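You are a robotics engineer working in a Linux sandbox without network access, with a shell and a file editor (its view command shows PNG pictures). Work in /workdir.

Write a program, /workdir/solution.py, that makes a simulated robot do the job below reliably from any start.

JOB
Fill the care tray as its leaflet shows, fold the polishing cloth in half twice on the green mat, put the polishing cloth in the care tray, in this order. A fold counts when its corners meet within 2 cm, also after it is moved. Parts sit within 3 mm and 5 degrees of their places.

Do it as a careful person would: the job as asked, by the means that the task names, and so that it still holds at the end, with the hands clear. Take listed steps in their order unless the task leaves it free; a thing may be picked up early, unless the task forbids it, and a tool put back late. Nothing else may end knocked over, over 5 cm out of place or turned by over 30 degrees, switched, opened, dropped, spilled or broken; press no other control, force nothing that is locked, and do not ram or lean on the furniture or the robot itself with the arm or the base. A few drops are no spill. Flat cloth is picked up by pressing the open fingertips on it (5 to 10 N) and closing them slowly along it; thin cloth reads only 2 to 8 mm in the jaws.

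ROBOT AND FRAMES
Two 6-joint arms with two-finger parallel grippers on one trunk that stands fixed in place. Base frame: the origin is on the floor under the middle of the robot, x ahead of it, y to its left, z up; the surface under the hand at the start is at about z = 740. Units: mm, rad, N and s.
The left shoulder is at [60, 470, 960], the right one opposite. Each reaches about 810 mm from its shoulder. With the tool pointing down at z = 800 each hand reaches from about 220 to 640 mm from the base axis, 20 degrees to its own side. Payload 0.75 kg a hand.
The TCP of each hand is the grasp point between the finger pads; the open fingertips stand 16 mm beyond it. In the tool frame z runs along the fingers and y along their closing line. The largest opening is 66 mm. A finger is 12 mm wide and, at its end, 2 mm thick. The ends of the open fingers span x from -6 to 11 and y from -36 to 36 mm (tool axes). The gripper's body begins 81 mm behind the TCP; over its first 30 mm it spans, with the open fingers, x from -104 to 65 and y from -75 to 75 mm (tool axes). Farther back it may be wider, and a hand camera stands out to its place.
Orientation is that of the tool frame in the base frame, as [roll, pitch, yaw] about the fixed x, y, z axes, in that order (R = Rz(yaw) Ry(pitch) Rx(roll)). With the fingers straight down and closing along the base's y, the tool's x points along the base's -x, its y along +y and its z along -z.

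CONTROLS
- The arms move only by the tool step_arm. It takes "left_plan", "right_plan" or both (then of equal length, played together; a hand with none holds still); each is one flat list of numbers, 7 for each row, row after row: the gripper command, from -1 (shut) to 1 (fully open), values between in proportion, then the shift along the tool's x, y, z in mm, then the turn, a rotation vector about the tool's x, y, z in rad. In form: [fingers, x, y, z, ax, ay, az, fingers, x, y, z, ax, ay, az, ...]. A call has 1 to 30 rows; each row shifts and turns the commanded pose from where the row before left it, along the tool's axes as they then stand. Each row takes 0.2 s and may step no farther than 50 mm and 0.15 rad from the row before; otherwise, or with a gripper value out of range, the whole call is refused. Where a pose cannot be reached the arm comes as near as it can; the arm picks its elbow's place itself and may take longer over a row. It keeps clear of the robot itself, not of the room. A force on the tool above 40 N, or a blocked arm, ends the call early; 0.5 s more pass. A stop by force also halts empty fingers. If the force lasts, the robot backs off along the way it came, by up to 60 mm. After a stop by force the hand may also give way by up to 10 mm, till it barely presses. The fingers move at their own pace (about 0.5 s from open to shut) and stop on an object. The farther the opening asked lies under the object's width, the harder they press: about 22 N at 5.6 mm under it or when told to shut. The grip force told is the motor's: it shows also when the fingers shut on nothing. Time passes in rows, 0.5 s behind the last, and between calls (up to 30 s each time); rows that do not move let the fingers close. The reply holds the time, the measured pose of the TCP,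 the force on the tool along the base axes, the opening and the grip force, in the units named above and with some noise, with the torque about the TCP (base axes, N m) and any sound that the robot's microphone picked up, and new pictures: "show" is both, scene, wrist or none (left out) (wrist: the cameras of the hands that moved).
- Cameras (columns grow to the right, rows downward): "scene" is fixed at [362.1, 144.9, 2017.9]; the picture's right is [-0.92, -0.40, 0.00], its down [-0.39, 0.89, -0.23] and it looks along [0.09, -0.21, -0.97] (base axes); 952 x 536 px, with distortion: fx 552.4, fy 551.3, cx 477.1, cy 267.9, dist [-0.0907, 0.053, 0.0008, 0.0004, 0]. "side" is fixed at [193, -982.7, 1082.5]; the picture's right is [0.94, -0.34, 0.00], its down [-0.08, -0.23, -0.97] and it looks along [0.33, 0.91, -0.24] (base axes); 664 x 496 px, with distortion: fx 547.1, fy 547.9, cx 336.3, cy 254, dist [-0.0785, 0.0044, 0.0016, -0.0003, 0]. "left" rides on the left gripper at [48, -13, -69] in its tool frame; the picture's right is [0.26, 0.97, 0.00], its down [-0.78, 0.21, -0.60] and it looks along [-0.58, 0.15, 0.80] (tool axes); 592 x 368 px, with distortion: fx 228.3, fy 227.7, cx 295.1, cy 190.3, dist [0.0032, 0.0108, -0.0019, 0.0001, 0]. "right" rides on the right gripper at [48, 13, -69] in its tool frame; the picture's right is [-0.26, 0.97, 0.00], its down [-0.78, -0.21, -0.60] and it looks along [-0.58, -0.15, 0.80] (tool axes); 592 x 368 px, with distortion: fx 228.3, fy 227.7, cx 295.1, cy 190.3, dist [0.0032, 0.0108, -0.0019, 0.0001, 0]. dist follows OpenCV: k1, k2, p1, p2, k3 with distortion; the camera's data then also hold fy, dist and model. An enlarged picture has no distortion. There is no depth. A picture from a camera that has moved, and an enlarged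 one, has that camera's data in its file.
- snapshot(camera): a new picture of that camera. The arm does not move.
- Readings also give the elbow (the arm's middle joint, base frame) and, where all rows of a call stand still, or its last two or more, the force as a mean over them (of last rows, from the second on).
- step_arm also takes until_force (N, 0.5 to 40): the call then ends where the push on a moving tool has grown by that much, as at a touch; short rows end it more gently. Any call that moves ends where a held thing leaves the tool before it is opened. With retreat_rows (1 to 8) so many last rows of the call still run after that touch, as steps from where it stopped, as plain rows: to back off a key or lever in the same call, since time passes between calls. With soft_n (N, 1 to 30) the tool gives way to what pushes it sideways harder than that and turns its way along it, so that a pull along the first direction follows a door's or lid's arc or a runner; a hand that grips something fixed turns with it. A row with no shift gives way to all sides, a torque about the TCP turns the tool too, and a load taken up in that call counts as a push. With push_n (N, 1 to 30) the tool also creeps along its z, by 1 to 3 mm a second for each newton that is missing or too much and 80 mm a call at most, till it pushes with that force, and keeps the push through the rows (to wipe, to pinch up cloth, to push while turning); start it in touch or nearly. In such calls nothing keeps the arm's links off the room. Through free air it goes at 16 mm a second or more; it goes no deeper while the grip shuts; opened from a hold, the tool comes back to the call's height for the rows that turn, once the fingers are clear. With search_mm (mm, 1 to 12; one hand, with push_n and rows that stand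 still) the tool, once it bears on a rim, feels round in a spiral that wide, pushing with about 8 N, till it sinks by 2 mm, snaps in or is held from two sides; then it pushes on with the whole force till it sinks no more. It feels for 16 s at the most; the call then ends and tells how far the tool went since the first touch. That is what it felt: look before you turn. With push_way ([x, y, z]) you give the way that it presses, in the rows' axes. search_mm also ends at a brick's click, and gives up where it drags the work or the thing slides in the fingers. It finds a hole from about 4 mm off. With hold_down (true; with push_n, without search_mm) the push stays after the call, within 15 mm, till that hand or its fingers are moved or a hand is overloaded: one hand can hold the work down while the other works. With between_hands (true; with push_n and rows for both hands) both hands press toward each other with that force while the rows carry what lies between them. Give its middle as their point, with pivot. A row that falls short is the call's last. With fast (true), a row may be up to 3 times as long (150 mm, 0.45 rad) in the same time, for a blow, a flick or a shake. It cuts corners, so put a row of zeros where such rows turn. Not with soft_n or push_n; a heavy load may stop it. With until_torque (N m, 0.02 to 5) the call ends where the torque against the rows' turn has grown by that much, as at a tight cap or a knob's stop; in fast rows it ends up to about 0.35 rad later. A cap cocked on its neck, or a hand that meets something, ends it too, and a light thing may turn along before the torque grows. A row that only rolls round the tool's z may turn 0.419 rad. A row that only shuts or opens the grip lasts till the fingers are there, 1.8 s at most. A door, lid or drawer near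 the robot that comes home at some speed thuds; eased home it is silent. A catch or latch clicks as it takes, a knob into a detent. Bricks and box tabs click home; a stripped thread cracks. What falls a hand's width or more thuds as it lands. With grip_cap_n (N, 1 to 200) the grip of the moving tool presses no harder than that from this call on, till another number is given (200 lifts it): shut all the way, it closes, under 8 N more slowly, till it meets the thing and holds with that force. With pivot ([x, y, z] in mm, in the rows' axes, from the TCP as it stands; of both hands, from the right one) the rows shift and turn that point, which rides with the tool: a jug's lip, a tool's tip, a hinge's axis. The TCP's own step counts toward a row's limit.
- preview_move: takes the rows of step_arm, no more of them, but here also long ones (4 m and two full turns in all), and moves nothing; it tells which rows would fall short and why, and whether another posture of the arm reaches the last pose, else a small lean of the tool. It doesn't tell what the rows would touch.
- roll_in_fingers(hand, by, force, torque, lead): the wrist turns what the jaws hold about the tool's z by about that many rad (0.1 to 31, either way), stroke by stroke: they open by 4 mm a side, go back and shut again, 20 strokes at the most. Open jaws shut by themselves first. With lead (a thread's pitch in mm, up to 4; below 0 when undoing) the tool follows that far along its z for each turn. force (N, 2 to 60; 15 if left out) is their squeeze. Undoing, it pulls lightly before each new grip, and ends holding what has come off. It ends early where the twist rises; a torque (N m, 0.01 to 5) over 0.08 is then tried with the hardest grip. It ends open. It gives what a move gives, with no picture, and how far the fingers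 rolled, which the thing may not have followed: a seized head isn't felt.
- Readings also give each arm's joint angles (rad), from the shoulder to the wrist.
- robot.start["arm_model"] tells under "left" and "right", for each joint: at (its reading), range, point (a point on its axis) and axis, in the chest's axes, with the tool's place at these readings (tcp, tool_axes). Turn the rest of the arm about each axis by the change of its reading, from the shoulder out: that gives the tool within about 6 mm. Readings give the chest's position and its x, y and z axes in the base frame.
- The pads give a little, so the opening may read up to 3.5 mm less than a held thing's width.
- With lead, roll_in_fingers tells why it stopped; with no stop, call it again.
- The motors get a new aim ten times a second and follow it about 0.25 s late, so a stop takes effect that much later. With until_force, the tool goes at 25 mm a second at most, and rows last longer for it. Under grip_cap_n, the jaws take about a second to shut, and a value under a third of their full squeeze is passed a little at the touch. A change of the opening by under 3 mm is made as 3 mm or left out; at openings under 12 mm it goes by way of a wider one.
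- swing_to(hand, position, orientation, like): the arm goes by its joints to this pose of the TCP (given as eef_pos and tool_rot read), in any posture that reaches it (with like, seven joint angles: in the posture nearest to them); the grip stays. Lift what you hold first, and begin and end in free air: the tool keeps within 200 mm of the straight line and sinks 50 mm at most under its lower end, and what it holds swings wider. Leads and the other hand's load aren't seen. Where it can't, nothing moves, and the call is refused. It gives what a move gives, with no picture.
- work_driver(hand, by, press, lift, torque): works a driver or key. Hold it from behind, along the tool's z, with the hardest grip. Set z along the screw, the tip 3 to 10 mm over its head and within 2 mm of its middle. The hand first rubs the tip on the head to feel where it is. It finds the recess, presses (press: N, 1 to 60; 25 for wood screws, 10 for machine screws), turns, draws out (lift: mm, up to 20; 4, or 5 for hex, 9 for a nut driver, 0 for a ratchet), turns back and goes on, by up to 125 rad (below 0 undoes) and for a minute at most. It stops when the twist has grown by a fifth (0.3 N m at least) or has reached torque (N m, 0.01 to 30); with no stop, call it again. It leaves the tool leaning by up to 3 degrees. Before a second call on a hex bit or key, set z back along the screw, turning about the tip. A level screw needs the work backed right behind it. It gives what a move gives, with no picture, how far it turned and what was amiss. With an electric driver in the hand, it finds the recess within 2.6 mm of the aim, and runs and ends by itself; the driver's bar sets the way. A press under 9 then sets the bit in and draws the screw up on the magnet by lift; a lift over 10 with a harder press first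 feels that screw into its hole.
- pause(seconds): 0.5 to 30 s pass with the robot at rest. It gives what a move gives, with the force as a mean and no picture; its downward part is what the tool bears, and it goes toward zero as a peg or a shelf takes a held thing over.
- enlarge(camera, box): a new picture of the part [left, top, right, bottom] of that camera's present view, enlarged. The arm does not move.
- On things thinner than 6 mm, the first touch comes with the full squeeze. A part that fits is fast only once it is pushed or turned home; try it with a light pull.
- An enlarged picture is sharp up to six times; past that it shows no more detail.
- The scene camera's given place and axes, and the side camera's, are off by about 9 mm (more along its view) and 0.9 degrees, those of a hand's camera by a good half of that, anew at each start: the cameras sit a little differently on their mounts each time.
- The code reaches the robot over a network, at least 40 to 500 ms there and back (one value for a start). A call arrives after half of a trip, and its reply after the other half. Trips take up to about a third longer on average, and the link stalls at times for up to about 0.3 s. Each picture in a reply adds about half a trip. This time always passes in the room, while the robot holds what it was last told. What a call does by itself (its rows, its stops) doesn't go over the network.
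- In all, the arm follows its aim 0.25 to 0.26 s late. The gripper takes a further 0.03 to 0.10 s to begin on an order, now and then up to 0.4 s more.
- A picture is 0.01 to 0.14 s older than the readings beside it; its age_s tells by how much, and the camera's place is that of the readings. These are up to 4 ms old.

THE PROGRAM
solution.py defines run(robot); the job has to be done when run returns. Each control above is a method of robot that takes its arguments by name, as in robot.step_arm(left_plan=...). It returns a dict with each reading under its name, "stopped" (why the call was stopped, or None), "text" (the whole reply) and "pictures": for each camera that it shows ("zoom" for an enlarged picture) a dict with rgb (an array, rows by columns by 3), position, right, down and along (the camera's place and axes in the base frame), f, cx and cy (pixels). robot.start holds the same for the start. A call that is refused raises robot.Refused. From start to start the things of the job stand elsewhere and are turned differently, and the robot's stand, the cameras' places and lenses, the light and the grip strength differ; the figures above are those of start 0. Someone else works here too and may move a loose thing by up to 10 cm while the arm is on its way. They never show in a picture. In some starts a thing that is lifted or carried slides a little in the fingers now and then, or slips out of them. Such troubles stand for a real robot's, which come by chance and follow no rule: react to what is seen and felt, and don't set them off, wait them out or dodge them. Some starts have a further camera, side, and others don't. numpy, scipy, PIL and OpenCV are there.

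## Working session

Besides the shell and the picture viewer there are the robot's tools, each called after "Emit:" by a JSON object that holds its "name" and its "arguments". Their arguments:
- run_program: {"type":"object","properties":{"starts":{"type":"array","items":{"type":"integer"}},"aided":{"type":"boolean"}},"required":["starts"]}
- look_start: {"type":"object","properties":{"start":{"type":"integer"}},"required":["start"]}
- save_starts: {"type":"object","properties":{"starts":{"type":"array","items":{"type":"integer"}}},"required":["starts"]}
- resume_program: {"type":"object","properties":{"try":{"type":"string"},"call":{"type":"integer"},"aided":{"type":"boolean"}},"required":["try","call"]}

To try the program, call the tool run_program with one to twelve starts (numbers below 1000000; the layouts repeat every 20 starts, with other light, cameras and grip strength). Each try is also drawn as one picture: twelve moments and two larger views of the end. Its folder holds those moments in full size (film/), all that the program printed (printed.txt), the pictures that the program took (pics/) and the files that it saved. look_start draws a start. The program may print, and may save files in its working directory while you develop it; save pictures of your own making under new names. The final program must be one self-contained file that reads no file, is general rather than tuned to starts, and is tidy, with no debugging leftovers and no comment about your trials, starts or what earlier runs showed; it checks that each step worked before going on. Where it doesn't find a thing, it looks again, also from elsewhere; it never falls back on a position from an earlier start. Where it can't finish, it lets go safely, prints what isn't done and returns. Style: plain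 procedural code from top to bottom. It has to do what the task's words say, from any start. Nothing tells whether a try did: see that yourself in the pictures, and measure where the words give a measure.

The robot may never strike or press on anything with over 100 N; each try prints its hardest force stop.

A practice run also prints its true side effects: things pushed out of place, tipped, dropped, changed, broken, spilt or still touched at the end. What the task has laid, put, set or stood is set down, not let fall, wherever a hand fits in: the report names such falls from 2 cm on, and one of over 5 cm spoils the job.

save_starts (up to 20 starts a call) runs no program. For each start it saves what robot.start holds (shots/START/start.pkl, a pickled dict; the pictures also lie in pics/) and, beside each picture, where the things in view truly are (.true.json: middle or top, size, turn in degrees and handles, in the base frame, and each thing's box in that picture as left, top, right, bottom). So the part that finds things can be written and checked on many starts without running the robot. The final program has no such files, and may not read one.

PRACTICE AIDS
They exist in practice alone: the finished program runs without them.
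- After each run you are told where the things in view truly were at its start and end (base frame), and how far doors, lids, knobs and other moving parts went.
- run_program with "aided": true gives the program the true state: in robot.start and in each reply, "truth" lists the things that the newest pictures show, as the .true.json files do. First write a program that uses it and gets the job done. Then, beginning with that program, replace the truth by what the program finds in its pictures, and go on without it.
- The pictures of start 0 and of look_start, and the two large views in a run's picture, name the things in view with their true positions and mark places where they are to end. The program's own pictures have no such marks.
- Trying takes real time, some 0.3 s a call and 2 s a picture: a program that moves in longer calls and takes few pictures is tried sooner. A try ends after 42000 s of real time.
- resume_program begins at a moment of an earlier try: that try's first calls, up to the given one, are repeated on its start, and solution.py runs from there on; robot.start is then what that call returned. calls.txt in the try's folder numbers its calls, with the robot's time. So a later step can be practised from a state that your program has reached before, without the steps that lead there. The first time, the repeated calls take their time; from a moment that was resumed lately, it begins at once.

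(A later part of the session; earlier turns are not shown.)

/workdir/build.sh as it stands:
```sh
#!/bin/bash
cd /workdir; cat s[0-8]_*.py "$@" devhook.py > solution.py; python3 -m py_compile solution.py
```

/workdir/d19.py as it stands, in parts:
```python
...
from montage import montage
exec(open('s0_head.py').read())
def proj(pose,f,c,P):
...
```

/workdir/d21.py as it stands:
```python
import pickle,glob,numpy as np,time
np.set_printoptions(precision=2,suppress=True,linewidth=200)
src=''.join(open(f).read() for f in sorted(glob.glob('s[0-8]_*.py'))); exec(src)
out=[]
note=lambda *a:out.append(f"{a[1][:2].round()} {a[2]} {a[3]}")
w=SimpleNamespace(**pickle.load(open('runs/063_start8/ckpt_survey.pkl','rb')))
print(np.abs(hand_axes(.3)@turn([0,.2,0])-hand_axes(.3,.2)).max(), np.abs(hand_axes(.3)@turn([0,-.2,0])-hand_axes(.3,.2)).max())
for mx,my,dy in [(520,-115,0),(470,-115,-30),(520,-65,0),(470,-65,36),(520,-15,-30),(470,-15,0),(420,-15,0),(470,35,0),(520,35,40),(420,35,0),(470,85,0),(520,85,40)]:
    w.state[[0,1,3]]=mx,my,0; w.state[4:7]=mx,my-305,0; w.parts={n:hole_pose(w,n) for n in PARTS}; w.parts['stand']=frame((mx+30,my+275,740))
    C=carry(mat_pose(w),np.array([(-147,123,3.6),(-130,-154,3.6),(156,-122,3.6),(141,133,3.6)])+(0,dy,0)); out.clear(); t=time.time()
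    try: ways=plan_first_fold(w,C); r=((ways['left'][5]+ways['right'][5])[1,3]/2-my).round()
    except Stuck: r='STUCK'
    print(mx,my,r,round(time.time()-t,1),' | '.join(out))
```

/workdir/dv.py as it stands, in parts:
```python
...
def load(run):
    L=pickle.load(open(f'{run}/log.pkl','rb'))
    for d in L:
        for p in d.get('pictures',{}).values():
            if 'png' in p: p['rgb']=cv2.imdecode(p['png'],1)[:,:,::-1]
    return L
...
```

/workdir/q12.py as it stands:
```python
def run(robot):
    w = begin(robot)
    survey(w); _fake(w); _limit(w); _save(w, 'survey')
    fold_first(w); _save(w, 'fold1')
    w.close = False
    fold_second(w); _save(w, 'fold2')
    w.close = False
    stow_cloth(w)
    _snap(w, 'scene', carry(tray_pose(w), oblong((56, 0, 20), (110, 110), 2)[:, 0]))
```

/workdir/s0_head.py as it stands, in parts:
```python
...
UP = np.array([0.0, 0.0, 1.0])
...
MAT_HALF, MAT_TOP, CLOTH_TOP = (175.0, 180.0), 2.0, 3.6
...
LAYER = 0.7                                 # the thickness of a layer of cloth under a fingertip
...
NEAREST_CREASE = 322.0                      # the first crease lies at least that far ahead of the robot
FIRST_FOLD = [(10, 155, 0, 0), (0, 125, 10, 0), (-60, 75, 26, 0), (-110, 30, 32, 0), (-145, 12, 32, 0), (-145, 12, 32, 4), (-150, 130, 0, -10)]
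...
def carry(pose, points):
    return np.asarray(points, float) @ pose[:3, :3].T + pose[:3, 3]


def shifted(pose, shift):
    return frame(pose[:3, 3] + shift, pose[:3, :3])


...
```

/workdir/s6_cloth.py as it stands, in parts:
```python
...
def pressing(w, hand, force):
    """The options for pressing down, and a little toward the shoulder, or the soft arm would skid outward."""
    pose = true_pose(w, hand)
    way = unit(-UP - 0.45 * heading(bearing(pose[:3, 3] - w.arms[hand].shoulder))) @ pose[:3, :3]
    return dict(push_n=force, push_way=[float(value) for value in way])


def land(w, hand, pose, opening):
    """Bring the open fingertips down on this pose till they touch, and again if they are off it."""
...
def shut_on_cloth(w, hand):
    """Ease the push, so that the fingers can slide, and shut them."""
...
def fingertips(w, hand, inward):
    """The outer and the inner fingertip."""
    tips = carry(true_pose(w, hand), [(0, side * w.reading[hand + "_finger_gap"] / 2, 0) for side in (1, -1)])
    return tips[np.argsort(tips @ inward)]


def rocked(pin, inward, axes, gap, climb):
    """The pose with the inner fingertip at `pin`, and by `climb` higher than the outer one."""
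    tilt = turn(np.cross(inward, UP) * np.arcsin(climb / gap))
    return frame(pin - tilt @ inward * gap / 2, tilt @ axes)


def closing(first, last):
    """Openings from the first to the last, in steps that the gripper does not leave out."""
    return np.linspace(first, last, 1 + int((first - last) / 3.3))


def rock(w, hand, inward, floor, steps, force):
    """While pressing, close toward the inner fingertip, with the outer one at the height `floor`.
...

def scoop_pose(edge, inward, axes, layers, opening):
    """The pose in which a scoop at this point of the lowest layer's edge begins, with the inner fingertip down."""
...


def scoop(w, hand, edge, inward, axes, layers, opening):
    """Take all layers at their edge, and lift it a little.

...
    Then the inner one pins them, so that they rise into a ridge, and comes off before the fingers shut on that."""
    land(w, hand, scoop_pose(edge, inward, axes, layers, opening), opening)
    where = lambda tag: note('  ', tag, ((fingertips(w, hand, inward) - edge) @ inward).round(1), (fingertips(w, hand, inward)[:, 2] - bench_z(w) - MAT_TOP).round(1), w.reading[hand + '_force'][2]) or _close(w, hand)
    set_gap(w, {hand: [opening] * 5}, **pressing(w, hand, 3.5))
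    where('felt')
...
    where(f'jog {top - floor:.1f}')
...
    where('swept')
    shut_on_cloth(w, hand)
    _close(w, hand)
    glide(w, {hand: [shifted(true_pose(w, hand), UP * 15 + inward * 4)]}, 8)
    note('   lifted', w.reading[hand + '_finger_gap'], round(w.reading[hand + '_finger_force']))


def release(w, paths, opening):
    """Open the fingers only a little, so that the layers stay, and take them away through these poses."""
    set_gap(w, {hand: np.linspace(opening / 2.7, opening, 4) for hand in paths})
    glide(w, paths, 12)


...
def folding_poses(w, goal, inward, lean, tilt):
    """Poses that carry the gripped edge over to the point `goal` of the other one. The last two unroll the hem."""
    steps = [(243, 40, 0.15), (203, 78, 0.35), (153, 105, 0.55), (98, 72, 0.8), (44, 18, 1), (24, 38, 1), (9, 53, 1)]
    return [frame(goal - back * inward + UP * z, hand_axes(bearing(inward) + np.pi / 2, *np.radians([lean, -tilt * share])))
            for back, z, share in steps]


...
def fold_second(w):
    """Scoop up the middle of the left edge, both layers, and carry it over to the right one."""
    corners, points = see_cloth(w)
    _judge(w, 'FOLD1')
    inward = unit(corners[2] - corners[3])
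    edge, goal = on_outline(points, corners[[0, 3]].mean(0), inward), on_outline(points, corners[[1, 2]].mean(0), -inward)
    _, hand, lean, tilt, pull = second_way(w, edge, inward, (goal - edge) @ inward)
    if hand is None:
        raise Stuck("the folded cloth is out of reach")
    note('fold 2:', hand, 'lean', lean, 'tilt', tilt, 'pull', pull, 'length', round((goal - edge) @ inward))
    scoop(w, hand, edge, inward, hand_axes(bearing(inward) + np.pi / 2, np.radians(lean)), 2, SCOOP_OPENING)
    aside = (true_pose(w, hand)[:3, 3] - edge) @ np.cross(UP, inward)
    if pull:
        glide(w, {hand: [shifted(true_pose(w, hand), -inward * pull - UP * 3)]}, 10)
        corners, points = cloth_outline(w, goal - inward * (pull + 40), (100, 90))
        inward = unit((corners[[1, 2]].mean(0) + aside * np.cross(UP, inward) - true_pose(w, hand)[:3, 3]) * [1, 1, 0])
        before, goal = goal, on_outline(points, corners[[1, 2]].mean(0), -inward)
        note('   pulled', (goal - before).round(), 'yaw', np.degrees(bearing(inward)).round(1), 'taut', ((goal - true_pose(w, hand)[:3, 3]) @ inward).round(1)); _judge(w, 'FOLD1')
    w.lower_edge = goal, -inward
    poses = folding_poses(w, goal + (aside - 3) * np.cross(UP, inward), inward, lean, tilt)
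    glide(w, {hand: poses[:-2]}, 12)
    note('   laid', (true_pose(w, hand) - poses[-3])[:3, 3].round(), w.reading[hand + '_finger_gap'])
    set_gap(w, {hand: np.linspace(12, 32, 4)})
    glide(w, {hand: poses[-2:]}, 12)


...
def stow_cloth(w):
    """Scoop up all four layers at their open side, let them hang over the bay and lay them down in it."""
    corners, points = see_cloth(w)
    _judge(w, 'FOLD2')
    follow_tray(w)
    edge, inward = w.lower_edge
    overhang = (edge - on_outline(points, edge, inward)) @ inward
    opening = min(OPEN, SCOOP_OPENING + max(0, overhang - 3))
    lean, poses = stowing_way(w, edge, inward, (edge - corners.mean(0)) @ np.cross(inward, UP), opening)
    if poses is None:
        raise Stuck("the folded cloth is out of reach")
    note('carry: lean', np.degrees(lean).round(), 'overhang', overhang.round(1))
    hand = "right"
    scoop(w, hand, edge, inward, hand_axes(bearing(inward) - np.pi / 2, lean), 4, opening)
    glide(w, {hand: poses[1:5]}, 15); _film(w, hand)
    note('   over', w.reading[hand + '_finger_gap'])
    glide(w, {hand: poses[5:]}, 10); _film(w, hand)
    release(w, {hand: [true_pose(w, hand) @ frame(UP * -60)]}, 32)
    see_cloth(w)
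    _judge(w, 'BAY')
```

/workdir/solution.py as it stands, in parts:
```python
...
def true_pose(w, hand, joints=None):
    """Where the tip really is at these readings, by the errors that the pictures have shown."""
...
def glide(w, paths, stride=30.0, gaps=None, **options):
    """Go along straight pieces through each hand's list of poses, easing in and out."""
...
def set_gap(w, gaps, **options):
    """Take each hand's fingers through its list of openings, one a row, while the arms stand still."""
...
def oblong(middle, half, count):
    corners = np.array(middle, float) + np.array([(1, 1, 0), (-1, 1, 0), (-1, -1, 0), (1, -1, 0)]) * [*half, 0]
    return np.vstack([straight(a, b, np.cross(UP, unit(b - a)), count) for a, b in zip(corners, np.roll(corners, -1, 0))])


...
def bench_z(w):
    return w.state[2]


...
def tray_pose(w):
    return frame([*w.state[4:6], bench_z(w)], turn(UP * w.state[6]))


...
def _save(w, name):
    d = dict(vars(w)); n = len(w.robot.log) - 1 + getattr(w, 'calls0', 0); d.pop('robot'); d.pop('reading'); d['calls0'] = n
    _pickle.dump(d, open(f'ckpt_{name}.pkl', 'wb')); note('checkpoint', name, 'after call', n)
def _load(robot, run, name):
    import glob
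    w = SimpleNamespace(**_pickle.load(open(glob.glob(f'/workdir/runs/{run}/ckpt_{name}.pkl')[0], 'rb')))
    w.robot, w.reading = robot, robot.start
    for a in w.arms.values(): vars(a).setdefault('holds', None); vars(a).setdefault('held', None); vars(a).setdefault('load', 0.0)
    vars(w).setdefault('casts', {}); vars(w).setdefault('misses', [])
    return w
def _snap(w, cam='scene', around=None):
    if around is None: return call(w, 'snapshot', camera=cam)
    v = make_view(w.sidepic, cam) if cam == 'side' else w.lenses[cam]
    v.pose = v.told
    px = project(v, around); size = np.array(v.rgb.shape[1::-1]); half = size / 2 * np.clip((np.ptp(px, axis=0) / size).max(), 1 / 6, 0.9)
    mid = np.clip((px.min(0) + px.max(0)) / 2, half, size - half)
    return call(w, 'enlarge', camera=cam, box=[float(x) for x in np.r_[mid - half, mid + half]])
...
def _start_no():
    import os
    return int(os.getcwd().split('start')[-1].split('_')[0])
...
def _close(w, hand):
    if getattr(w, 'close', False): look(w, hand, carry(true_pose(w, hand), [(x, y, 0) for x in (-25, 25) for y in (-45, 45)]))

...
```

```bash
cd /workdir
python3 - <<'EOF'
s=open('s6_cloth.py').read()
a=s.index('def scoop_pose'); b=s.index('def release')
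s=s[:a]+'''def scoop_pose(edge, inward, axes, layers, opening):
    """The pose in which a scoop at this point of the lowest layer's edge begins, with the inner fingertip down."""
    return rocked(edge + inward * (SCOOP_DEPTH + 3.5) + UP * LAYER * layers, inward, axes, opening, LAYER * layers - 2.5)


def scoop(w, hand, edge, inward, axes, layers, opening):
    """Take all layers at their edge, and lift it a little.

    The inner fingertip feels how thick they are. The outer one slides along the mat up to them.
    Then the inner one pins them, so that they rise into a ridge, and comes off before the fingers shut on that."""
    land(w, hand, scoop_pose(edge, inward, axes, layers, opening), opening)
    where = lambda tag: note('  ', tag, ((fingertips(w, hand, inward) - edge) @ inward).round(1), (fingertips(w, hand, inward)[:, 2] - bench_z(w) - MAT_TOP).round(1), w.reading[hand + '_force'][2]) or _close(w, hand)
    set_gap(w, {hand: [opening] * 5}, **pressing(w, hand, 3.5))
    where('felt')
    top, thick, clear = fingertips(w, hand, inward)[1, 2], LAYER * layers, 6.0
    floor = rock(w, hand, inward, top - thick, [(gap, clear, 0) for gap in [*closing(opening, SCOOP_DEPTH), SCOOP_DEPTH]], 3.5)
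    thick, slack = np.clip(top - floor, 0.6 * thick, 1.6 * thick), 0.3 * layers - 0.8
    where(f'jog {top - floor:.1f}')
    lack = np.clip(SCOOP_DEPTH - (fingertips(w, hand, inward)[1] - edge) @ inward, -5, 4)
    lack *= abs(lack) > 1.5
    gaps = [SCOOP_DEPTH + 2 * lack] * 2 + list(closing(SCOOP_DEPTH + 2 * lack, 14.6)) + [14.6]
    steps = [(gap, thick + np.interp(gap, (14.6, 18, 25), (2.5, 0.9 + slack, slack)), lack + np.clip(1.5 * k - 3, 0, 3)) for k, gap in enumerate(gaps)]
    rock(w, hand, inward, floor, [(gaps[0], clear, lack)] + steps, 9.0)
    where('swept')
    shut_on_cloth(w, hand)
    _close(w, hand)
    glide(w, {hand: [shifted(true_pose(w, hand), UP * 15 + inward * 4)]}, 8)
    note('   lifted', w.reading[hand + '_finger_gap'], round(w.reading[hand + '_finger_force']))


'''+s[b:]
s=s.replace("SCOOP_DEPTH[2] + 15","SCOOP_OPENING").replace("SCOOP_DEPTH[4] + 15","SCOOP_OPENING").replace("SCOOP_DEPTH[4] + 17","SCOOP_OPENING").replace("(43, 18, 1), (23, 38, 1), (8, 53, 1)","(44, 18, 1), (24, 38, 1), (9, 53, 1)").replace("(aside - 5)","(aside - 3)").replace("SCOOP_OPENING + max(0, overhang)","SCOOP_OPENING + max(0, overhang - 3)")
open('s6_cloth.py','w').write(s)
h=open('s0_head.py').read()
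h=h.replace("SCOOP_DEPTH = {2: 38.5, 4: 35.0}            # how far inside their edge so many layers are pinned for a scoop\n","SCOOP_DEPTH, SCOOP_OPENING = 38.0, 52.0     # how far inside its edge the cloth is pinned for a scoop, and the opening for that\n")
open('s0_head.py','w').write(h)
EOF
cat > q13.py <<'EOF'
def run(robot):
    w = _load(robot, f'075_start{_start_no()}', 'fold1')
    fold_second(w); _save(w, 'fold2')
    stow_cloth(w)
    _snap(w, 'scene', carry(tray_pose(w), oblong((56, 0, 20), (110, 110), 2)[:, 0]))
EOF
./build.sh q12.py; grep -n "SCOOP_DEPTH\[" solution.py; python3 d21.py | sed -n 2p; grep -h "checkpoint fold1" runs/075_*/notes.txt | paste -s; python3 - <<'EOF'
import pickle
L=pickle.load(open('/workdir/runs/075_start103/log.pkl','rb'))
for k in (70,71,72): print(k,len(L[k][1].get('left_plan',[]))//7, L[k][2]['text'][:420].replace('\n',' '))
EOF
```

```text
520 -115 -10.0 3.4 [  0 -10] 48.0 [32, 32]
checkpoint fold1 after call 69	checkpoint fold1 after call 69	checkpoint fold1 after call 68	checkpoint fold1 after call 71	checkpoint fold1 after call 71	checkpoint fold1 after call 75	checkpoint fold1 after call 68	checkpoint fold1 after call 75	checkpoint fold1 after call 80	checkpoint fold1 after call 72	checkpoint fold1 after call 68	checkpoint fold1 after call 69
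70 13 time_s: 153.8 left_eef_pos: [294.0, 199.3, 790.3] left_tool_rot: [2.634, 0.225, 1.572] left_force: [1.8, -2.3, -2.0] left_wrist_torque: [-0.04, 0.03, -0.01] left_finger_gap: 22.0 left_finger_force: 0.1 left_joint angles: [1.037, 0.283, 0.0, 2.417, -1.602, 0.326, 1.054] left_elbow: [132.0, 349.1, 1230.9] right_eef_pos: [288.7, -85.6, 780.9] right_tool_rot: [-2.587, 0.297, -1.377] right_force: [1.4, 2.4, -2.7] right_wr
71 9 time_s: 156.2 left_eef_pos: [321.7, 189.1, 889.6] left_tool_rot: [-3.112, 0.269, 1.68] left_force: [-1.8, 1.7, -0.2] left_wrist_torque: [-0.04, -0.1, -0.01] left_finger_gap: 22.0 left_finger_force: 0.0 left_joint angles: [0.716, 0.131, 0.0, 2.033, 0.281, 0.819, -0.929] left_elbow: [134.0, 406.0, 1250.1] right_eef_pos: [319.7, -79.0, 892.0] right_tool_rot: [-3.107, 0.389, -1.562] right_force: [-3.0, -2.4, -0.4] right_
72 19 time_s: 160.7 left_eef_pos: [270.6, 576.4, 1006.2] left_tool_rot: [-3.098, 0.04, -3.072] left_force: [-0.3, 0.3, 2.1] left_wrist_torque: [0.0, 0.06, 0.02] left_finger_gap: 22.0 left_finger_force: 0.0 left_joint angles: [-0.515, -0.403, 0.0, 2.154, 0.058, 1.374, -0.457] left_elbow: [5.0, 438.9, 1259.0] right_eef_pos: [320.3, -77.9, 892.9] right_tool_rot: [-3.105, 0.395, -1.555] right_force: [-0.7, -0.6, -0.1] right_wr
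```

Emit:
{"name": "run_program", "arguments": {"starts": [120,121,122,123,125,126,127,129,130,133,136,138], "aided": true}}

```text
start 120: the program ran to its end; ended at 271 s after 108 calls; force stops 0; side effects: none; picture: runs/076_start120/film.png
truly, at the start (base frame, mm): polish tin middle [408.0, 77.0, 759.0], turned 51.0 degrees; oil bottle middle [417.0, 250.0, 784.0], turned 156.0 degrees; wax brush middle [477.0, 109.0, 781.0], turned 90.0 degrees; beech touch up pen middle [550.0, 120.0, 792.0], turned -90.0 degrees; white touch up pen middle [550.0, 200.0, 792.0], turned -90.0 degrees; beech filler stick middle [453.0, 163.0, 770.0], turned -42.0 degrees; white filler stick middle [630.0, 123.0, 770.0], turned 21.0 degrees; polishing cloth middle [532.0, -113.0, 744.0], its own corners [[380.0, 14.0, 743.0], [397.0, -263.0, 743.0], [683.0, -231.0, 743.0], [668.0, 24.0, 743.0]], 94% lying open; green mat top [520.0, -115.0, 742.0], turned -90.0 degrees; care tray top [576.0, -420.0, 744.0], turned -90.0 degrees; care tray middle [520.0, -420.0, 755.0], turned -90.0 degrees; small drawer box middle [620.0, 480.0, 762.0], turned -90.0 degrees
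truly, at the end (base frame, mm): polish tin middle [408.0, 79.0, 759.0], turned 50.0 degrees; oil bottle middle [417.0, 250.0, 784.0], turned 156.0 degrees; wax brush middle [477.0, 109.0, 781.0], turned 90.0 degrees; beech touch up pen middle [550.0, 120.0, 792.0], turned -90.0 degrees; white touch up pen middle [550.0, 200.0, 792.0], turned -90.0 degrees; beech filler stick middle [453.0, 163.0, 770.0], turned -42.0 degrees; white filler stick middle [630.0, 123.0, 770.0], turned 21.0 degrees; polishing cloth middle [569.0, -413.0, 748.0], its own corners [[642.0, -480.0, 752.0], [637.0, -472.0, 745.0], [638.0, -473.0, 747.0], [642.0, -482.0, 748.0]], 26% lying open; green mat top [520.0, -115.0, 742.0], turned -90.0 degrees; care tray top [576.0, -420.0, 744.0], turned -90.0 degrees; riser side middle [415.0, -730.0, 780.0], turned 90.0 degrees; riser divider middle [485.0, -730.0, 780.0], turned 90.0 degrees; care tray middle [520.0, -420.0, 755.0], turned -90.0 degrees; riser side middle [555.0, -730.0, 780.0], turned 90.0 degrees
cpu 8.3

start 121: the program ran to its end; ended at 274 s after 121 calls; force stops 0; side effects: none; picture: runs/076_start121/film.png
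truly, at the start (base frame, mm): polish tin middle [390.0, 226.0, 758.0], turned -56.0 degrees; oil bottle middle [627.0, 172.0, 784.0], turned 140.0 degrees; wax brush middle [643.0, 236.0, 781.0], turned -105.0 degrees; beech touch up pen middle [500.0, 170.0, 792.0], turned -90.0 degrees; white touch up pen middle [500.0, 250.0, 792.0], turned -90.0 degrees; beech filler stick middle [301.0, 187.0, 770.0], turned 121.0 degrees; white filler stick middle [412.0, 150.0, 770.0], turned -106.0 degrees; polishing cloth middle [482.0, -29.0, 744.0], its own corners [[330.0, 98.0, 743.0], [348.0, -179.0, 743.0], [633.0, -147.0, 743.0], [618.0, 108.0, 743.0]], 94% lying open; green mat top [470.0, -65.0, 742.0], turned -90.0 degrees; care tray top [526.0, -370.0, 744.0], turned -90.0 degrees; small drawer box middle [570.0, 530.0, 762.0], turned -90.0 degrees; care tray middle [470.0, -370.0, 755.0], turned -90.0 degrees
truly, at the end (base frame, mm): polish tin middle [390.0, 226.0, 758.0], turned -56.0 degrees; oil bottle middle [627.0, 172.0, 784.0], turned 140.0 degrees; wax brush middle [643.0, 236.0, 781.0], turned -105.0 degrees; beech touch up pen middle [500.0, 170.0, 792.0], turned -90.0 degrees; white touch up pen middle [500.0, 250.0, 792.0], turned -90.0 degrees; beech filler stick middle [301.0, 187.0, 770.0], turned 121.0 degrees; white filler stick middle [412.0, 150.0, 770.0], turned -106.0 degrees; polishing cloth middle [524.0, -374.0, 748.0], its own corners [[594.0, -440.0, 752.0], [587.0, -431.0, 745.0], [592.0, -428.0, 747.0], [593.0, -456.0, 748.0]], 27% lying open; green mat top [470.0, -65.0, 742.0], turned -90.0 degrees; care tray top [526.0, -370.0, 744.0], turned -90.0 degrees; riser side middle [365.0, -680.0, 780.0], turned 90.0 degrees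; riser divider middle [435.0, -680.0, 780.0], turned 90.0 degrees; riser side middle [505.0, -680.0, 780.0], turned 90.0 degrees; care tray middle [470.0, -370.0, 755.0], turned -90.0 degrees; small drawer box middle [570.0, 530.0, 762.0], turned -90.0 degrees
cpu 9.0

start 122: the program ran to its end; ended at 280 s after 112 calls; force stops 0; side effects: none; picture: runs/076_start122/film.png
truly, at the start (base frame, mm): polish tin middle [659.0, 257.0, 758.0], turned -84.0 degrees; oil bottle middle [431.0, 317.0, 784.0], turned -110.0 degrees; wax brush middle [576.0, 201.0, 781.0], turned 81.0 degrees; beech touch up pen middle [500.0, 220.0, 792.0], turned -90.0 degrees; white touch up pen middle [500.0, 300.0, 792.0], turned -90.0 degrees; beech filler stick middle [585.0, 294.0, 770.0], turned -67.0 degrees; white filler stick middle [360.0, 213.0, 770.0], turned 85.0 degrees; polishing cloth middle [479.0, -26.0, 745.0], its own corners [[321.0, 93.0, 743.0], [353.0, -183.0, 743.0], [636.0, -136.0, 743.0], [608.0, 118.0, 743.0]], 94% lying open; green mat top [470.0, -15.0, 742.0], turned -90.0 degrees; care tray top [526.0, -320.0, 744.0], turned -90.0 degrees; small drawer box middle [570.0, 580.0, 762.0], turned -90.0 degrees; care tray middle [470.0, -320.0, 755.0], turned -90.0 degrees
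truly, at the end (base frame, mm): polish tin middle [659.0, 257.0, 758.0], turned -84.0 degrees; oil bottle middle [431.0, 317.0, 784.0], turned -110.0 degrees; wax brush middle [576.0, 201.0, 781.0], turned 81.0 degrees; beech touch up pen middle [500.0, 220.0, 792.0], turned -90.0 degrees; white touch up pen middle [500.0, 300.0, 792.0], turned -90.0 degrees; beech filler stick middle [585.0, 294.0, 770.0], turned -67.0 degrees; white filler stick middle [360.0, 213.0, 770.0], turned 85.0 degrees; polishing cloth middle [523.0, -316.0, 748.0], its own corners [[592.0, -382.0, 752.0], [592.0, -378.0, 745.0], [595.0, -378.0, 747.0], [592.0, -384.0, 749.0]], 26% lying open; green mat top [470.0, -15.0, 742.0], turned -90.0 degrees; care tray top [526.0, -320.0, 744.0], turned -90.0 degrees; riser side middle [365.0, -630.0, 780.0], turned 90.0 degrees; riser divider middle [435.0, -630.0, 780.0], turned 90.0 degrees; riser side middle [505.0, -630.0, 780.0], turned 90.0 degrees; care tray middle [470.0, -320.0, 755.0], turned -90.0 degrees; small drawer box middle [570.0, 580.0, 762.0], turned -90.0 degrees
cpu 7.8

start 123: the program ran to its end; ended at 276 s after 110 calls; force stops 0; side effects: none; picture: runs/076_start123/film.png
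truly, at the start (base frame, mm): polish tin middle [368.0, 330.0, 758.0], turned -145.0 degrees; oil bottle middle [591.0, 291.0, 784.0], turned 178.0 degrees; wax brush middle [396.0, 414.0, 781.0], turned 82.0 degrees; beech touch up pen middle [500.0, 270.0, 792.0], turned -90.0 degrees; white touch up pen middle [500.0, 350.0, 792.0], turned -90.0 degrees; beech filler stick middle [425.0, 257.0, 770.0], turned -60.0 degrees; white filler stick middle [314.0, 255.0, 770.0], turned 44.0 degrees; polishing cloth middle [479.0, 44.0, 744.0], its own corners [[339.0, 185.0, 743.0], [331.0, -93.0, 743.0], [618.0, -87.0, 743.0], [627.0, 168.0, 743.0]], 94% lying open; green mat top [470.0, 35.0, 742.0], turned -90.0 degrees; care tray top [526.0, -270.0, 744.0], turned -90.0 degrees; care tray middle [470.0, -270.0, 755.0], turned -90.0 degrees; small drawer box middle [570.0, 630.0, 762.0], turned -90.0 degrees
truly, at the end (base frame, mm): polish tin middle [368.0, 330.0, 758.0], turned -145.0 degrees; oil bottle middle [591.0, 291.0, 784.0], turned 178.0 degrees; wax brush middle [396.0, 414.0, 781.0], turned 82.0 degrees; beech touch up pen middle [500.0, 270.0, 792.0], turned -90.0 degrees; white touch up pen middle [500.0, 350.0, 792.0], turned -90.0 degrees; beech filler stick middle [425.0, 257.0, 770.0], turned -60.0 degrees; white filler stick middle [314.0, 255.0, 770.0], turned 44.0 degrees; polishing cloth middle [527.0, -277.0, 748.0], its own corners [[593.0, -342.0, 752.0], [585.0, -347.0, 745.0], [588.0, -348.0, 747.0], [586.0, -355.0, 750.0]], 26% lying open; green mat top [470.0, 35.0, 742.0], turned -90.0 degrees; care tray top [526.0, -270.0, 744.0], turned -90.0 degrees; riser side middle [365.0, -580.0, 780.0], turned 90.0 degrees; riser divider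 middle [435.0, -580.0, 780.0], turned 90.0 degrees; riser side middle [505.0, -580.0, 780.0], turned 90.0 degrees; small drawer box middle [570.0, 630.0, 762.0], turned -90.0 degrees; care tray middle [470.0, -270.0, 755.0], turned -90.0 degrees
cpu 7.5

start 125: the program ran to its end; ended at 293 s after 110 calls; force stops 0; side effects: none; picture: runs/076_start125/film.png
truly, at the start (base frame, mm): polish tin middle [612.0, 318.0, 758.0], turned -7.0 degrees; oil bottle middle [294.0, 393.0, 784.0], turned -30.0 degrees; wax brush middle [376.0, 254.0, 781.0], turned -67.0 degrees; beech touch up pen middle [450.0, 220.0, 792.0], turned -90.0 degrees; white touch up pen middle [450.0, 300.0, 792.0], turned -90.0 degrees; beech filler stick middle [528.0, 281.0, 770.0], turned -44.0 degrees; white filler stick middle [427.0, 367.0, 770.0], turned -178.0 degrees; polishing cloth middle [425.0, -5.0, 744.0], its own corners [[283.0, 133.0, 743.0], [280.0, -144.0, 743.0], [566.0, -134.0, 743.0], [571.0, 121.0, 743.0]], 93% lying open; green mat top [420.0, -15.0, 742.0], turned -90.0 degrees; care tray top [476.0, -320.0, 744.0], turned -90.0 degrees; care tray middle [420.0, -320.0, 755.0], turned -90.0 degrees
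truly, at the end (base frame, mm): polish tin middle [612.0, 318.0, 758.0], turned -7.0 degrees; oil bottle middle [294.0, 393.0, 784.0], turned -30.0 degrees; wax brush middle [366.0, 300.0, 752.0], turned 3.0 degrees; beech touch up pen middle [450.0, 220.0, 792.0], turned -90.0 degrees; white touch up pen middle [450.0, 300.0, 792.0], turned -90.0 degrees; beech filler stick middle [528.0, 281.0, 770.0], turned -44.0 degrees; white filler stick middle [427.0, 367.0, 770.0], turned -178.0 degrees; polishing cloth middle [465.0, -319.0, 749.0], its own corners [[512.0, -380.0, 763.0], [534.0, -381.0, 745.0], [535.0, -388.0, 747.0], [531.0, -388.0, 751.0]], 25% lying open; green mat top [420.0, -15.0, 742.0], turned -90.0 degrees; care tray top [476.0, -320.0, 744.0], turned -90.0 degrees; riser side middle [315.0, -630.0, 780.0], turned 90.0 degrees; riser divider middle [385.0, -630.0, 780.0], turned 90.0 degrees; riser side middle [455.0, -630.0, 780.0], turned 90.0 degrees; small drawer box middle [520.0, 580.0, 762.0], turned -90.0 degrees; care tray middle [420.0, -320.0, 755.0], turned -90.0 degrees; riser back middle [615.0, -710.0, 780.0], turned -90.0 degrees
cpu 7.7

start 126: the program ran to its end; ended at 270 s after 118 calls; force stops 0; side effects: none; picture: runs/076_start126/film.png
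truly, at the start (base frame, mm): polish tin middle [363.0, 207.0, 758.0], turned -30.0 degrees; oil bottle middle [640.0, 254.0, 784.0], turned -147.0 degrees; wax brush middle [442.0, 289.0, 781.0], turned -5.0 degrees; beech touch up pen middle [500.0, 220.0, 792.0], turned -90.0 degrees; white touch up pen middle [500.0, 300.0, 792.0], turned -90.0 degrees; beech filler stick middle [389.0, 284.0, 770.0], turned 134.0 degrees; white filler stick middle [299.0, 235.0, 770.0], turned 4.0 degrees; polishing cloth middle [462.0, 0.0, 744.0], its own corners [[311.0, 129.0, 743.0], [326.0, -149.0, 743.0], [612.0, -120.0, 743.0], [600.0, 136.0, 743.0]], 94% lying open; green mat top [470.0, -15.0, 742.0], turned -90.0 degrees; care tray top [526.0, -320.0, 744.0], turned -90.0 degrees; care tray middle [470.0, -320.0, 755.0], turned -90.0 degrees
truly, at the end (base frame, mm): polish tin middle [363.0, 207.0, 758.0], turned -30.0 degrees; oil bottle middle [640.0, 254.0, 784.0], turned -147.0 degrees; wax brush middle [442.0, 289.0, 781.0], turned -5.0 degrees; beech touch up pen middle [500.0, 220.0, 792.0], turned -90.0 degrees; white touch up pen middle [500.0, 300.0, 792.0], turned -90.0 degrees; beech filler stick middle [389.0, 284.0, 770.0], turned 134.0 degrees; white filler stick middle [299.0, 235.0, 770.0], turned 4.0 degrees; polishing cloth middle [525.0, -328.0, 748.0], its own corners [[585.0, -398.0, 753.0], [591.0, -390.0, 745.0], [590.0, -392.0, 747.0], [587.0, -403.0, 749.0]], 26% lying open; green mat top [470.0, -15.0, 742.0], turned -90.0 degrees; care tray top [526.0, -320.0, 744.0], turned -90.0 degrees; riser side middle [365.0, -630.0, 780.0], turned 90.0 degrees; riser divider middle [435.0, -630.0, 780.0], turned 90.0 degrees; riser side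 middle [505.0, -630.0, 780.0], turned 90.0 degrees; care tray middle [470.0, -320.0, 755.0], turned -90.0 degrees; small drawer box middle [570.0, 580.0, 762.0], turned -90.0 degrees
cpu 7.9

start 127: the program ran to its end; ended at 253 s after 111 calls; force stops 0; side effects: none; picture: runs/076_start127/film.png
truly, at the start (base frame, mm): polish tin middle [297.0, 352.0, 758.0], turned -122.0 degrees; oil bottle middle [494.0, 353.0, 784.0], turned -66.0 degrees; wax brush middle [674.0, 273.0, 781.0], turned -173.0 degrees; beech touch up pen middle [450.0, 270.0, 792.0], turned -90.0 degrees; white touch up pen middle [450.0, 350.0, 792.0], turned -90.0 degrees; beech filler stick middle [375.0, 408.0, 770.0], turned 78.0 degrees; white filler stick middle [296.0, 229.0, 770.0], turned 102.0 degrees; polishing cloth middle [425.0, 51.0, 744.0], its own corners [[266.0, 169.0, 743.0], [299.0, -107.0, 743.0], [582.0, -59.0, 743.0], [553.0, 196.0, 743.0]], 94% lying open; green mat top [420.0, 35.0, 742.0], turned -90.0 degrees; care tray top [476.0, -270.0, 744.0], turned -90.0 degrees; care tray middle [420.0, -270.0, 755.0], turned -90.0 degrees; small drawer box middle [520.0, 630.0, 762.0], turned -90.0 degrees
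truly, at the end (base frame, mm): polish tin middle [297.0, 352.0, 758.0], turned -122.0 degrees; oil bottle middle [494.0, 353.0, 784.0], turned -66.0 degrees; wax brush middle [674.0, 273.0, 781.0], turned -173.0 degrees; beech touch up pen middle [450.0, 270.0, 792.0], turned -90.0 degrees; white touch up pen middle [450.0, 350.0, 792.0], turned -90.0 degrees; beech filler stick middle [375.0, 408.0, 770.0], turned 78.0 degrees; white filler stick middle [296.0, 229.0, 770.0], turned 102.0 degrees; polishing cloth middle [468.0, -266.0, 750.0], its own corners [[530.0, -332.0, 752.0], [524.0, -339.0, 745.0], [539.0, -323.0, 745.0], [528.0, -340.0, 747.0]], 25% lying open; green mat top [420.0, 35.0, 742.0], turned -90.0 degrees; care tray top [476.0, -270.0, 744.0], turned -90.0 degrees; riser side middle [315.0, -580.0, 780.0], turned 90.0 degrees; riser divider middle [385.0, -580.0, 780.0], turned 90.0 degrees; riser side middle [455.0, -580.0, 780.0], turned 90.0 degrees; small drawer box middle [520.0, 630.0, 762.0], turned -90.0 degrees; care tray middle [420.0, -270.0, 755.0], turned -90.0 degrees; riser back middle [615.0, -660.0, 780.0], turned -90.0 degrees
cpu 7.7

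start 129: the program ran to its end; ended at 243 s after 107 calls; force stops 0; side effects: none; picture: runs/076_start129/film.png
truly, at the start (base frame, mm): polish tin middle [462.0, 392.0, 758.0], turned 62.0 degrees; oil bottle middle [323.0, 239.0, 784.0], turned -144.0 degrees; wax brush middle [681.0, 169.0, 781.0], turned -97.0 degrees; beech touch up pen middle [500.0, 220.0, 792.0], turned -90.0 degrees; white touch up pen middle [500.0, 300.0, 792.0], turned -90.0 degrees; beech filler stick middle [340.0, 292.0, 770.0], turned 137.0 degrees; white filler stick middle [430.0, 268.0, 770.0], turned -160.0 degrees; polishing cloth middle [475.0, -32.0, 744.0], its own corners [[315.0, 85.0, 743.0], [351.0, -191.0, 743.0], [633.0, -140.0, 743.0], [602.0, 114.0, 743.0]], 94% lying open; green mat top [470.0, -15.0, 742.0], turned -90.0 degrees; care tray top [526.0, -320.0, 744.0], turned -90.0 degrees; care tray middle [470.0, -320.0, 755.0], turned -90.0 degrees
truly, at the end (base frame, mm): polish tin middle [462.0, 392.0, 758.0], turned 62.0 degrees; oil bottle middle [323.0, 239.0, 784.0], turned -144.0 degrees; wax brush middle [681.0, 169.0, 781.0], turned -97.0 degrees; beech touch up pen middle [500.0, 220.0, 792.0], turned -90.0 degrees; white touch up pen middle [500.0, 300.0, 792.0], turned -90.0 degrees; beech filler stick middle [340.0, 292.0, 770.0], turned 137.0 degrees; white filler stick middle [430.0, 268.0, 770.0], turned -160.0 degrees; polishing cloth middle [528.0, -332.0, 748.0], its own corners [[591.0, -401.0, 750.0], [595.0, -394.0, 745.0], [596.0, -396.0, 747.0], [591.0, -404.0, 748.0]], 27% lying open; green mat top [470.0, -15.0, 742.0], turned -90.0 degrees; care tray top [526.0, -320.0, 744.0], turned -90.0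 degrees; riser side middle [365.0, -630.0, 780.0], turned 90.0 degrees; riser divider middle [435.0, -630.0, 780.0], turned 90.0 degrees; riser side middle [505.0, -630.0, 780.0], turned 90.0 degrees; care tray middle [470.0, -320.0, 755.0], turned -90.0 degrees; small drawer box middle [570.0, 580.0, 762.0], turned -90.0 degrees
cpu 7.9

start 130: the program ran to its end; ended at 297 s after 116 calls; force stops 0; side effects: none; picture: runs/076_start130/film.png
truly, at the start (base frame, mm): polish tin middle [328.0, 380.0, 758.0], turned -175.0 degrees; oil bottle middle [584.0, 407.0, 784.0], turned 143.0 degrees; wax brush middle [694.0, 265.0, 781.0], turned 14.0 degrees; beech touch up pen middle [500.0, 270.0, 792.0], turned -90.0 degrees; white touch up pen middle [500.0, 350.0, 792.0], turned -90.0 degrees; beech filler stick middle [383.0, 291.0, 770.0], turned -90.0 degrees; white filler stick middle [324.0, 458.0, 770.0], turned 32.0 degrees; polishing cloth middle [482.0, 60.0, 744.0], its own corners [[338.0, 196.0, 743.0], [339.0, -82.0, 743.0], [625.0, -67.0, 743.0], [626.0, 188.0, 743.0]], 95% lying open; green mat top [470.0, 35.0, 742.0], turned -90.0 degrees; care tray top [526.0, -270.0, 744.0], turned -90.0 degrees; care tray middle [470.0, -270.0, 755.0], turned -90.0 degrees; small drawer box middle [570.0, 630.0, 762.0], turned -90.0 degrees
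truly, at the end (base frame, mm): polish tin middle [328.0, 380.0, 758.0], turned -175.0 degrees; oil bottle middle [584.0, 407.0, 784.0], turned 143.0 degrees; wax brush middle [694.0, 265.0, 781.0], turned 14.0 degrees; beech touch up pen middle [500.0, 270.0, 792.0], turned -90.0 degrees; white touch up pen middle [500.0, 350.0, 792.0], turned -90.0 degrees; beech filler stick middle [383.0, 291.0, 770.0], turned -90.0 degrees; white filler stick middle [324.0, 458.0, 770.0], turned 32.0 degrees; polishing cloth middle [523.0, -276.0, 749.0], its own corners [[581.0, -343.0, 758.0], [589.0, -347.0, 745.0], [593.0, -345.0, 746.0], [581.0, -347.0, 754.0]], 26% lying open; green mat top [470.0, 35.0, 742.0], turned -90.0 degrees; care tray top [526.0, -270.0, 744.0], turned -90.0 degrees; riser side middle [365.0, -580.0, 780.0], turned 90.0 degrees; riser divider middle [435.0, -580.0, 780.0], turned 90.0 degrees; riser side middle [505.0, -580.0, 780.0], turned 90.0 degrees; small drawer box middle [570.0, 630.0, 762.0], turned -90.0 degrees; care tray middle [470.0, -270.0, 755.0], turned -90.0 degrees
cpu 7.5

start 133: the program ran to its end; ended at 301 s after 119 calls; force stops 0; side effects: none; picture: runs/076_start133/film.png
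truly, at the start (base frame, mm): polish tin middle [644.0, 268.0, 758.0], turned -165.0 degrees; oil bottle middle [691.0, 182.0, 784.0], turned -3.0 degrees; wax brush middle [467.0, 283.0, 781.0], turned -112.0 degrees; beech touch up pen middle [550.0, 220.0, 792.0], turned -90.0 degrees; white touch up pen middle [550.0, 300.0, 792.0], turned -90.0 degrees; beech filler stick middle [400.0, 352.0, 770.0], turned -49.0 degrees; white filler stick middle [613.0, 350.0, 770.0], turned -53.0 degrees; polishing cloth middle [528.0, -30.0, 744.0], its own corners [[375.0, 96.0, 743.0], [394.0, -181.0, 743.0], [679.0, -148.0, 743.0], [664.0, 108.0, 743.0]], 94% lying open; green mat top [520.0, -15.0, 742.0], turned -90.0 degrees; care tray top [576.0, -320.0, 744.0], turned -90.0 degrees; care tray middle [520.0, -320.0, 755.0], turned -90.0 degrees
truly, at the end (base frame, mm): polish tin middle [644.0, 268.0, 758.0], turned -165.0 degrees; oil bottle middle [691.0, 182.0, 784.0], turned -3.0 degrees; wax brush middle [467.0, 283.0, 781.0], turned -112.0 degrees; beech touch up pen middle [550.0, 220.0, 792.0], turned -90.0 degrees; white touch up pen middle [550.0, 300.0, 792.0], turned -90.0 degrees; beech filler stick middle [400.0, 352.0, 770.0], turned -49.0 degrees; white filler stick middle [613.0, 350.0, 770.0], turned -53.0 degrees; polishing cloth middle [573.0, -323.0, 748.0], its own corners [[642.0, -387.0, 751.0], [637.0, -385.0, 745.0], [639.0, -388.0, 747.0], [643.0, -390.0, 749.0]], 26% lying open; green mat top [520.0, -15.0, 742.0], turned -90.0 degrees; care tray top [576.0, -320.0, 744.0], turned -90.0 degrees; riser side middle [415.0, -630.0, 780.0], turned 90.0 degrees; riser divider middle [485.0, -630.0, 780.0], turned 90.0 degrees; riser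 side middle [555.0, -630.0, 780.0], turned 90.0 degrees; care tray middle [520.0, -320.0, 755.0], turned -90.0 degrees; small drawer box middle [620.0, 580.0, 762.0], turned -90.0 degrees
cpu 8.9

start 136: the program ran to its end; ended at 272 s after 107 calls; force stops 0; side effects: none; picture: runs/076_start136/film.png
truly, at the start (base frame, mm): polish tin middle [367.0, 373.0, 758.0], turned 59.0 degrees; oil bottle middle [636.0, 326.0, 784.0], turned 17.0 degrees; wax brush middle [593.0, 218.0, 781.0], turned -108.0 degrees; beech touch up pen middle [500.0, 220.0, 792.0], turned -90.0 degrees; white touch up pen middle [500.0, 300.0, 792.0], turned -90.0 degrees; beech filler stick middle [320.0, 290.0, 770.0], turned 153.0 degrees; white filler stick middle [435.0, 240.0, 770.0], turned 122.0 degrees; polishing cloth middle [474.0, -17.0, 744.0], its own corners [[310.0, 94.0, 743.0], [356.0, -180.0, 743.0], [636.0, -119.0, 743.0], [595.0, 134.0, 743.0]], 94% lying open; green mat top [470.0, -15.0, 742.0], turned -90.0 degrees; care tray top [526.0, -320.0, 744.0], turned -90.0 degrees; care tray middle [470.0, -320.0, 755.0], turned -90.0 degrees
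truly, at the end (base frame, mm): polish tin middle [367.0, 373.0, 758.0], turned 59.0 degrees; oil bottle middle [636.0, 326.0, 784.0], turned 17.0 degrees; wax brush middle [593.0, 218.0, 781.0], turned -108.0 degrees; beech touch up pen middle [500.0, 220.0, 792.0], turned -90.0 degrees; white touch up pen middle [500.0, 300.0, 792.0], turned -90.0 degrees; beech filler stick middle [320.0, 290.0, 770.0], turned 153.0 degrees; white filler stick middle [435.0, 240.0, 770.0], turned 122.0 degrees; polishing cloth middle [524.0, -322.0, 748.0], its own corners [[588.0, -385.0, 759.0], [585.0, -391.0, 745.0], [586.0, -394.0, 747.0], [584.0, -394.0, 749.0]], 26% lying open; green mat top [470.0, -15.0, 742.0], turned -90.0 degrees; care tray top [526.0, -320.0, 744.0], turned -90.0 degrees; riser side middle [365.0, -630.0, 780.0], turned 90.0 degrees; riser divider middle [435.0, -630.0, 780.0], turned 90.0 degrees; riser side middle [505.0, -630.0, 780.0], turned 90.0 degrees; care tray middle [470.0, -320.0, 755.0], turned -90.0 degrees; small drawer box middle [570.0, 580.0, 762.0], turned -90.0 degrees
cpu 7.5

start 138: the program ran to its end; ended at 65 s after 37 calls; force stops 0; side effects: none; picture: runs/076_start138/film.png
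truly, at the start (base frame, mm): polish tin middle [388.0, 251.0, 758.0], turned -76.0 degrees; oil bottle middle [571.0, 280.0, 784.0], turned 42.0 degrees; wax brush middle [352.0, 336.0, 781.0], turned -122.0 degrees; beech touch up pen middle [500.0, 220.0, 792.0], turned -90.0 degrees; white touch up pen middle [500.0, 300.0, 792.0], turned -90.0 degrees; beech filler stick middle [466.0, 256.0, 770.0], turned 161.0 degrees; white filler stick middle [566.0, 382.0, 770.0], turned -94.0 degrees; polishing cloth middle [467.0, 8.0, 744.0], its own corners [[305.0, 122.0, 743.0], [346.0, -153.0, 743.0], [627.0, -97.0, 743.0], [591.0, 156.0, 743.0]], 94% lying open; green mat top [470.0, -15.0, 742.0], turned -90.0 degrees; care tray top [526.0, -320.0, 744.0], turned -90.0 degrees; care tray middle [470.0, -320.0, 755.0], turned -90.0 degrees
truly, at the end (base frame, mm): polish tin middle [388.0, 251.0, 758.0], turned -76.0 degrees; oil bottle middle [571.0, 280.0, 784.0], turned 42.0 degrees; wax brush middle [352.0, 336.0, 781.0], turned -122.0 degrees; beech touch up pen middle [500.0, 220.0, 792.0], turned -90.0 degrees; white touch up pen middle [500.0, 300.0, 792.0], turned -90.0 degrees; beech filler stick middle [466.0, 256.0, 770.0], turned 161.0 degrees; white filler stick middle [566.0, 382.0, 770.0], turned -94.0 degrees; polishing cloth middle [467.0, 8.0, 744.0], its own corners [[305.0, 122.0, 743.0], [346.0, -153.0, 743.0], [627.0, -97.0, 743.0], [591.0, 156.0, 743.0]], 94% lying open; green mat top [470.0, -15.0, 742.0], turned -90.0 degrees; care tray top [526.0, -320.0, 744.0], turned -90.0 degrees; care tray middle [470.0, -320.0, 755.0], turned -90.0 degrees; small drawer box middle [570.0, 580.0, 762.0], turned -90.0 degrees; care kit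 leaflet middle [805.0, 17.0, 873.0], turned -83.0 degrees
Traceback (most recent call last):
  File "solution.py", line 1768, in run
    try: _run(lg)
         ~~~~^^^^
  File "solution.py", line 1735, in run
    survey(w); _fake(w); _limit(w); _save(w, 'survey')
    ~~~~~~^^^
  File "solution.py", line 780, in survey
    calibrate_arm(w, hand)
    ~~~~~~~~~~~~~^^^^^^^^^
  File "solution.py", line 752, in calibrate_arm
    raise Stuck(f"the {hand} fingertips could not be made out")
<run_path>.Stuck: the right fingertips could not be made out
cpu 3.1
```

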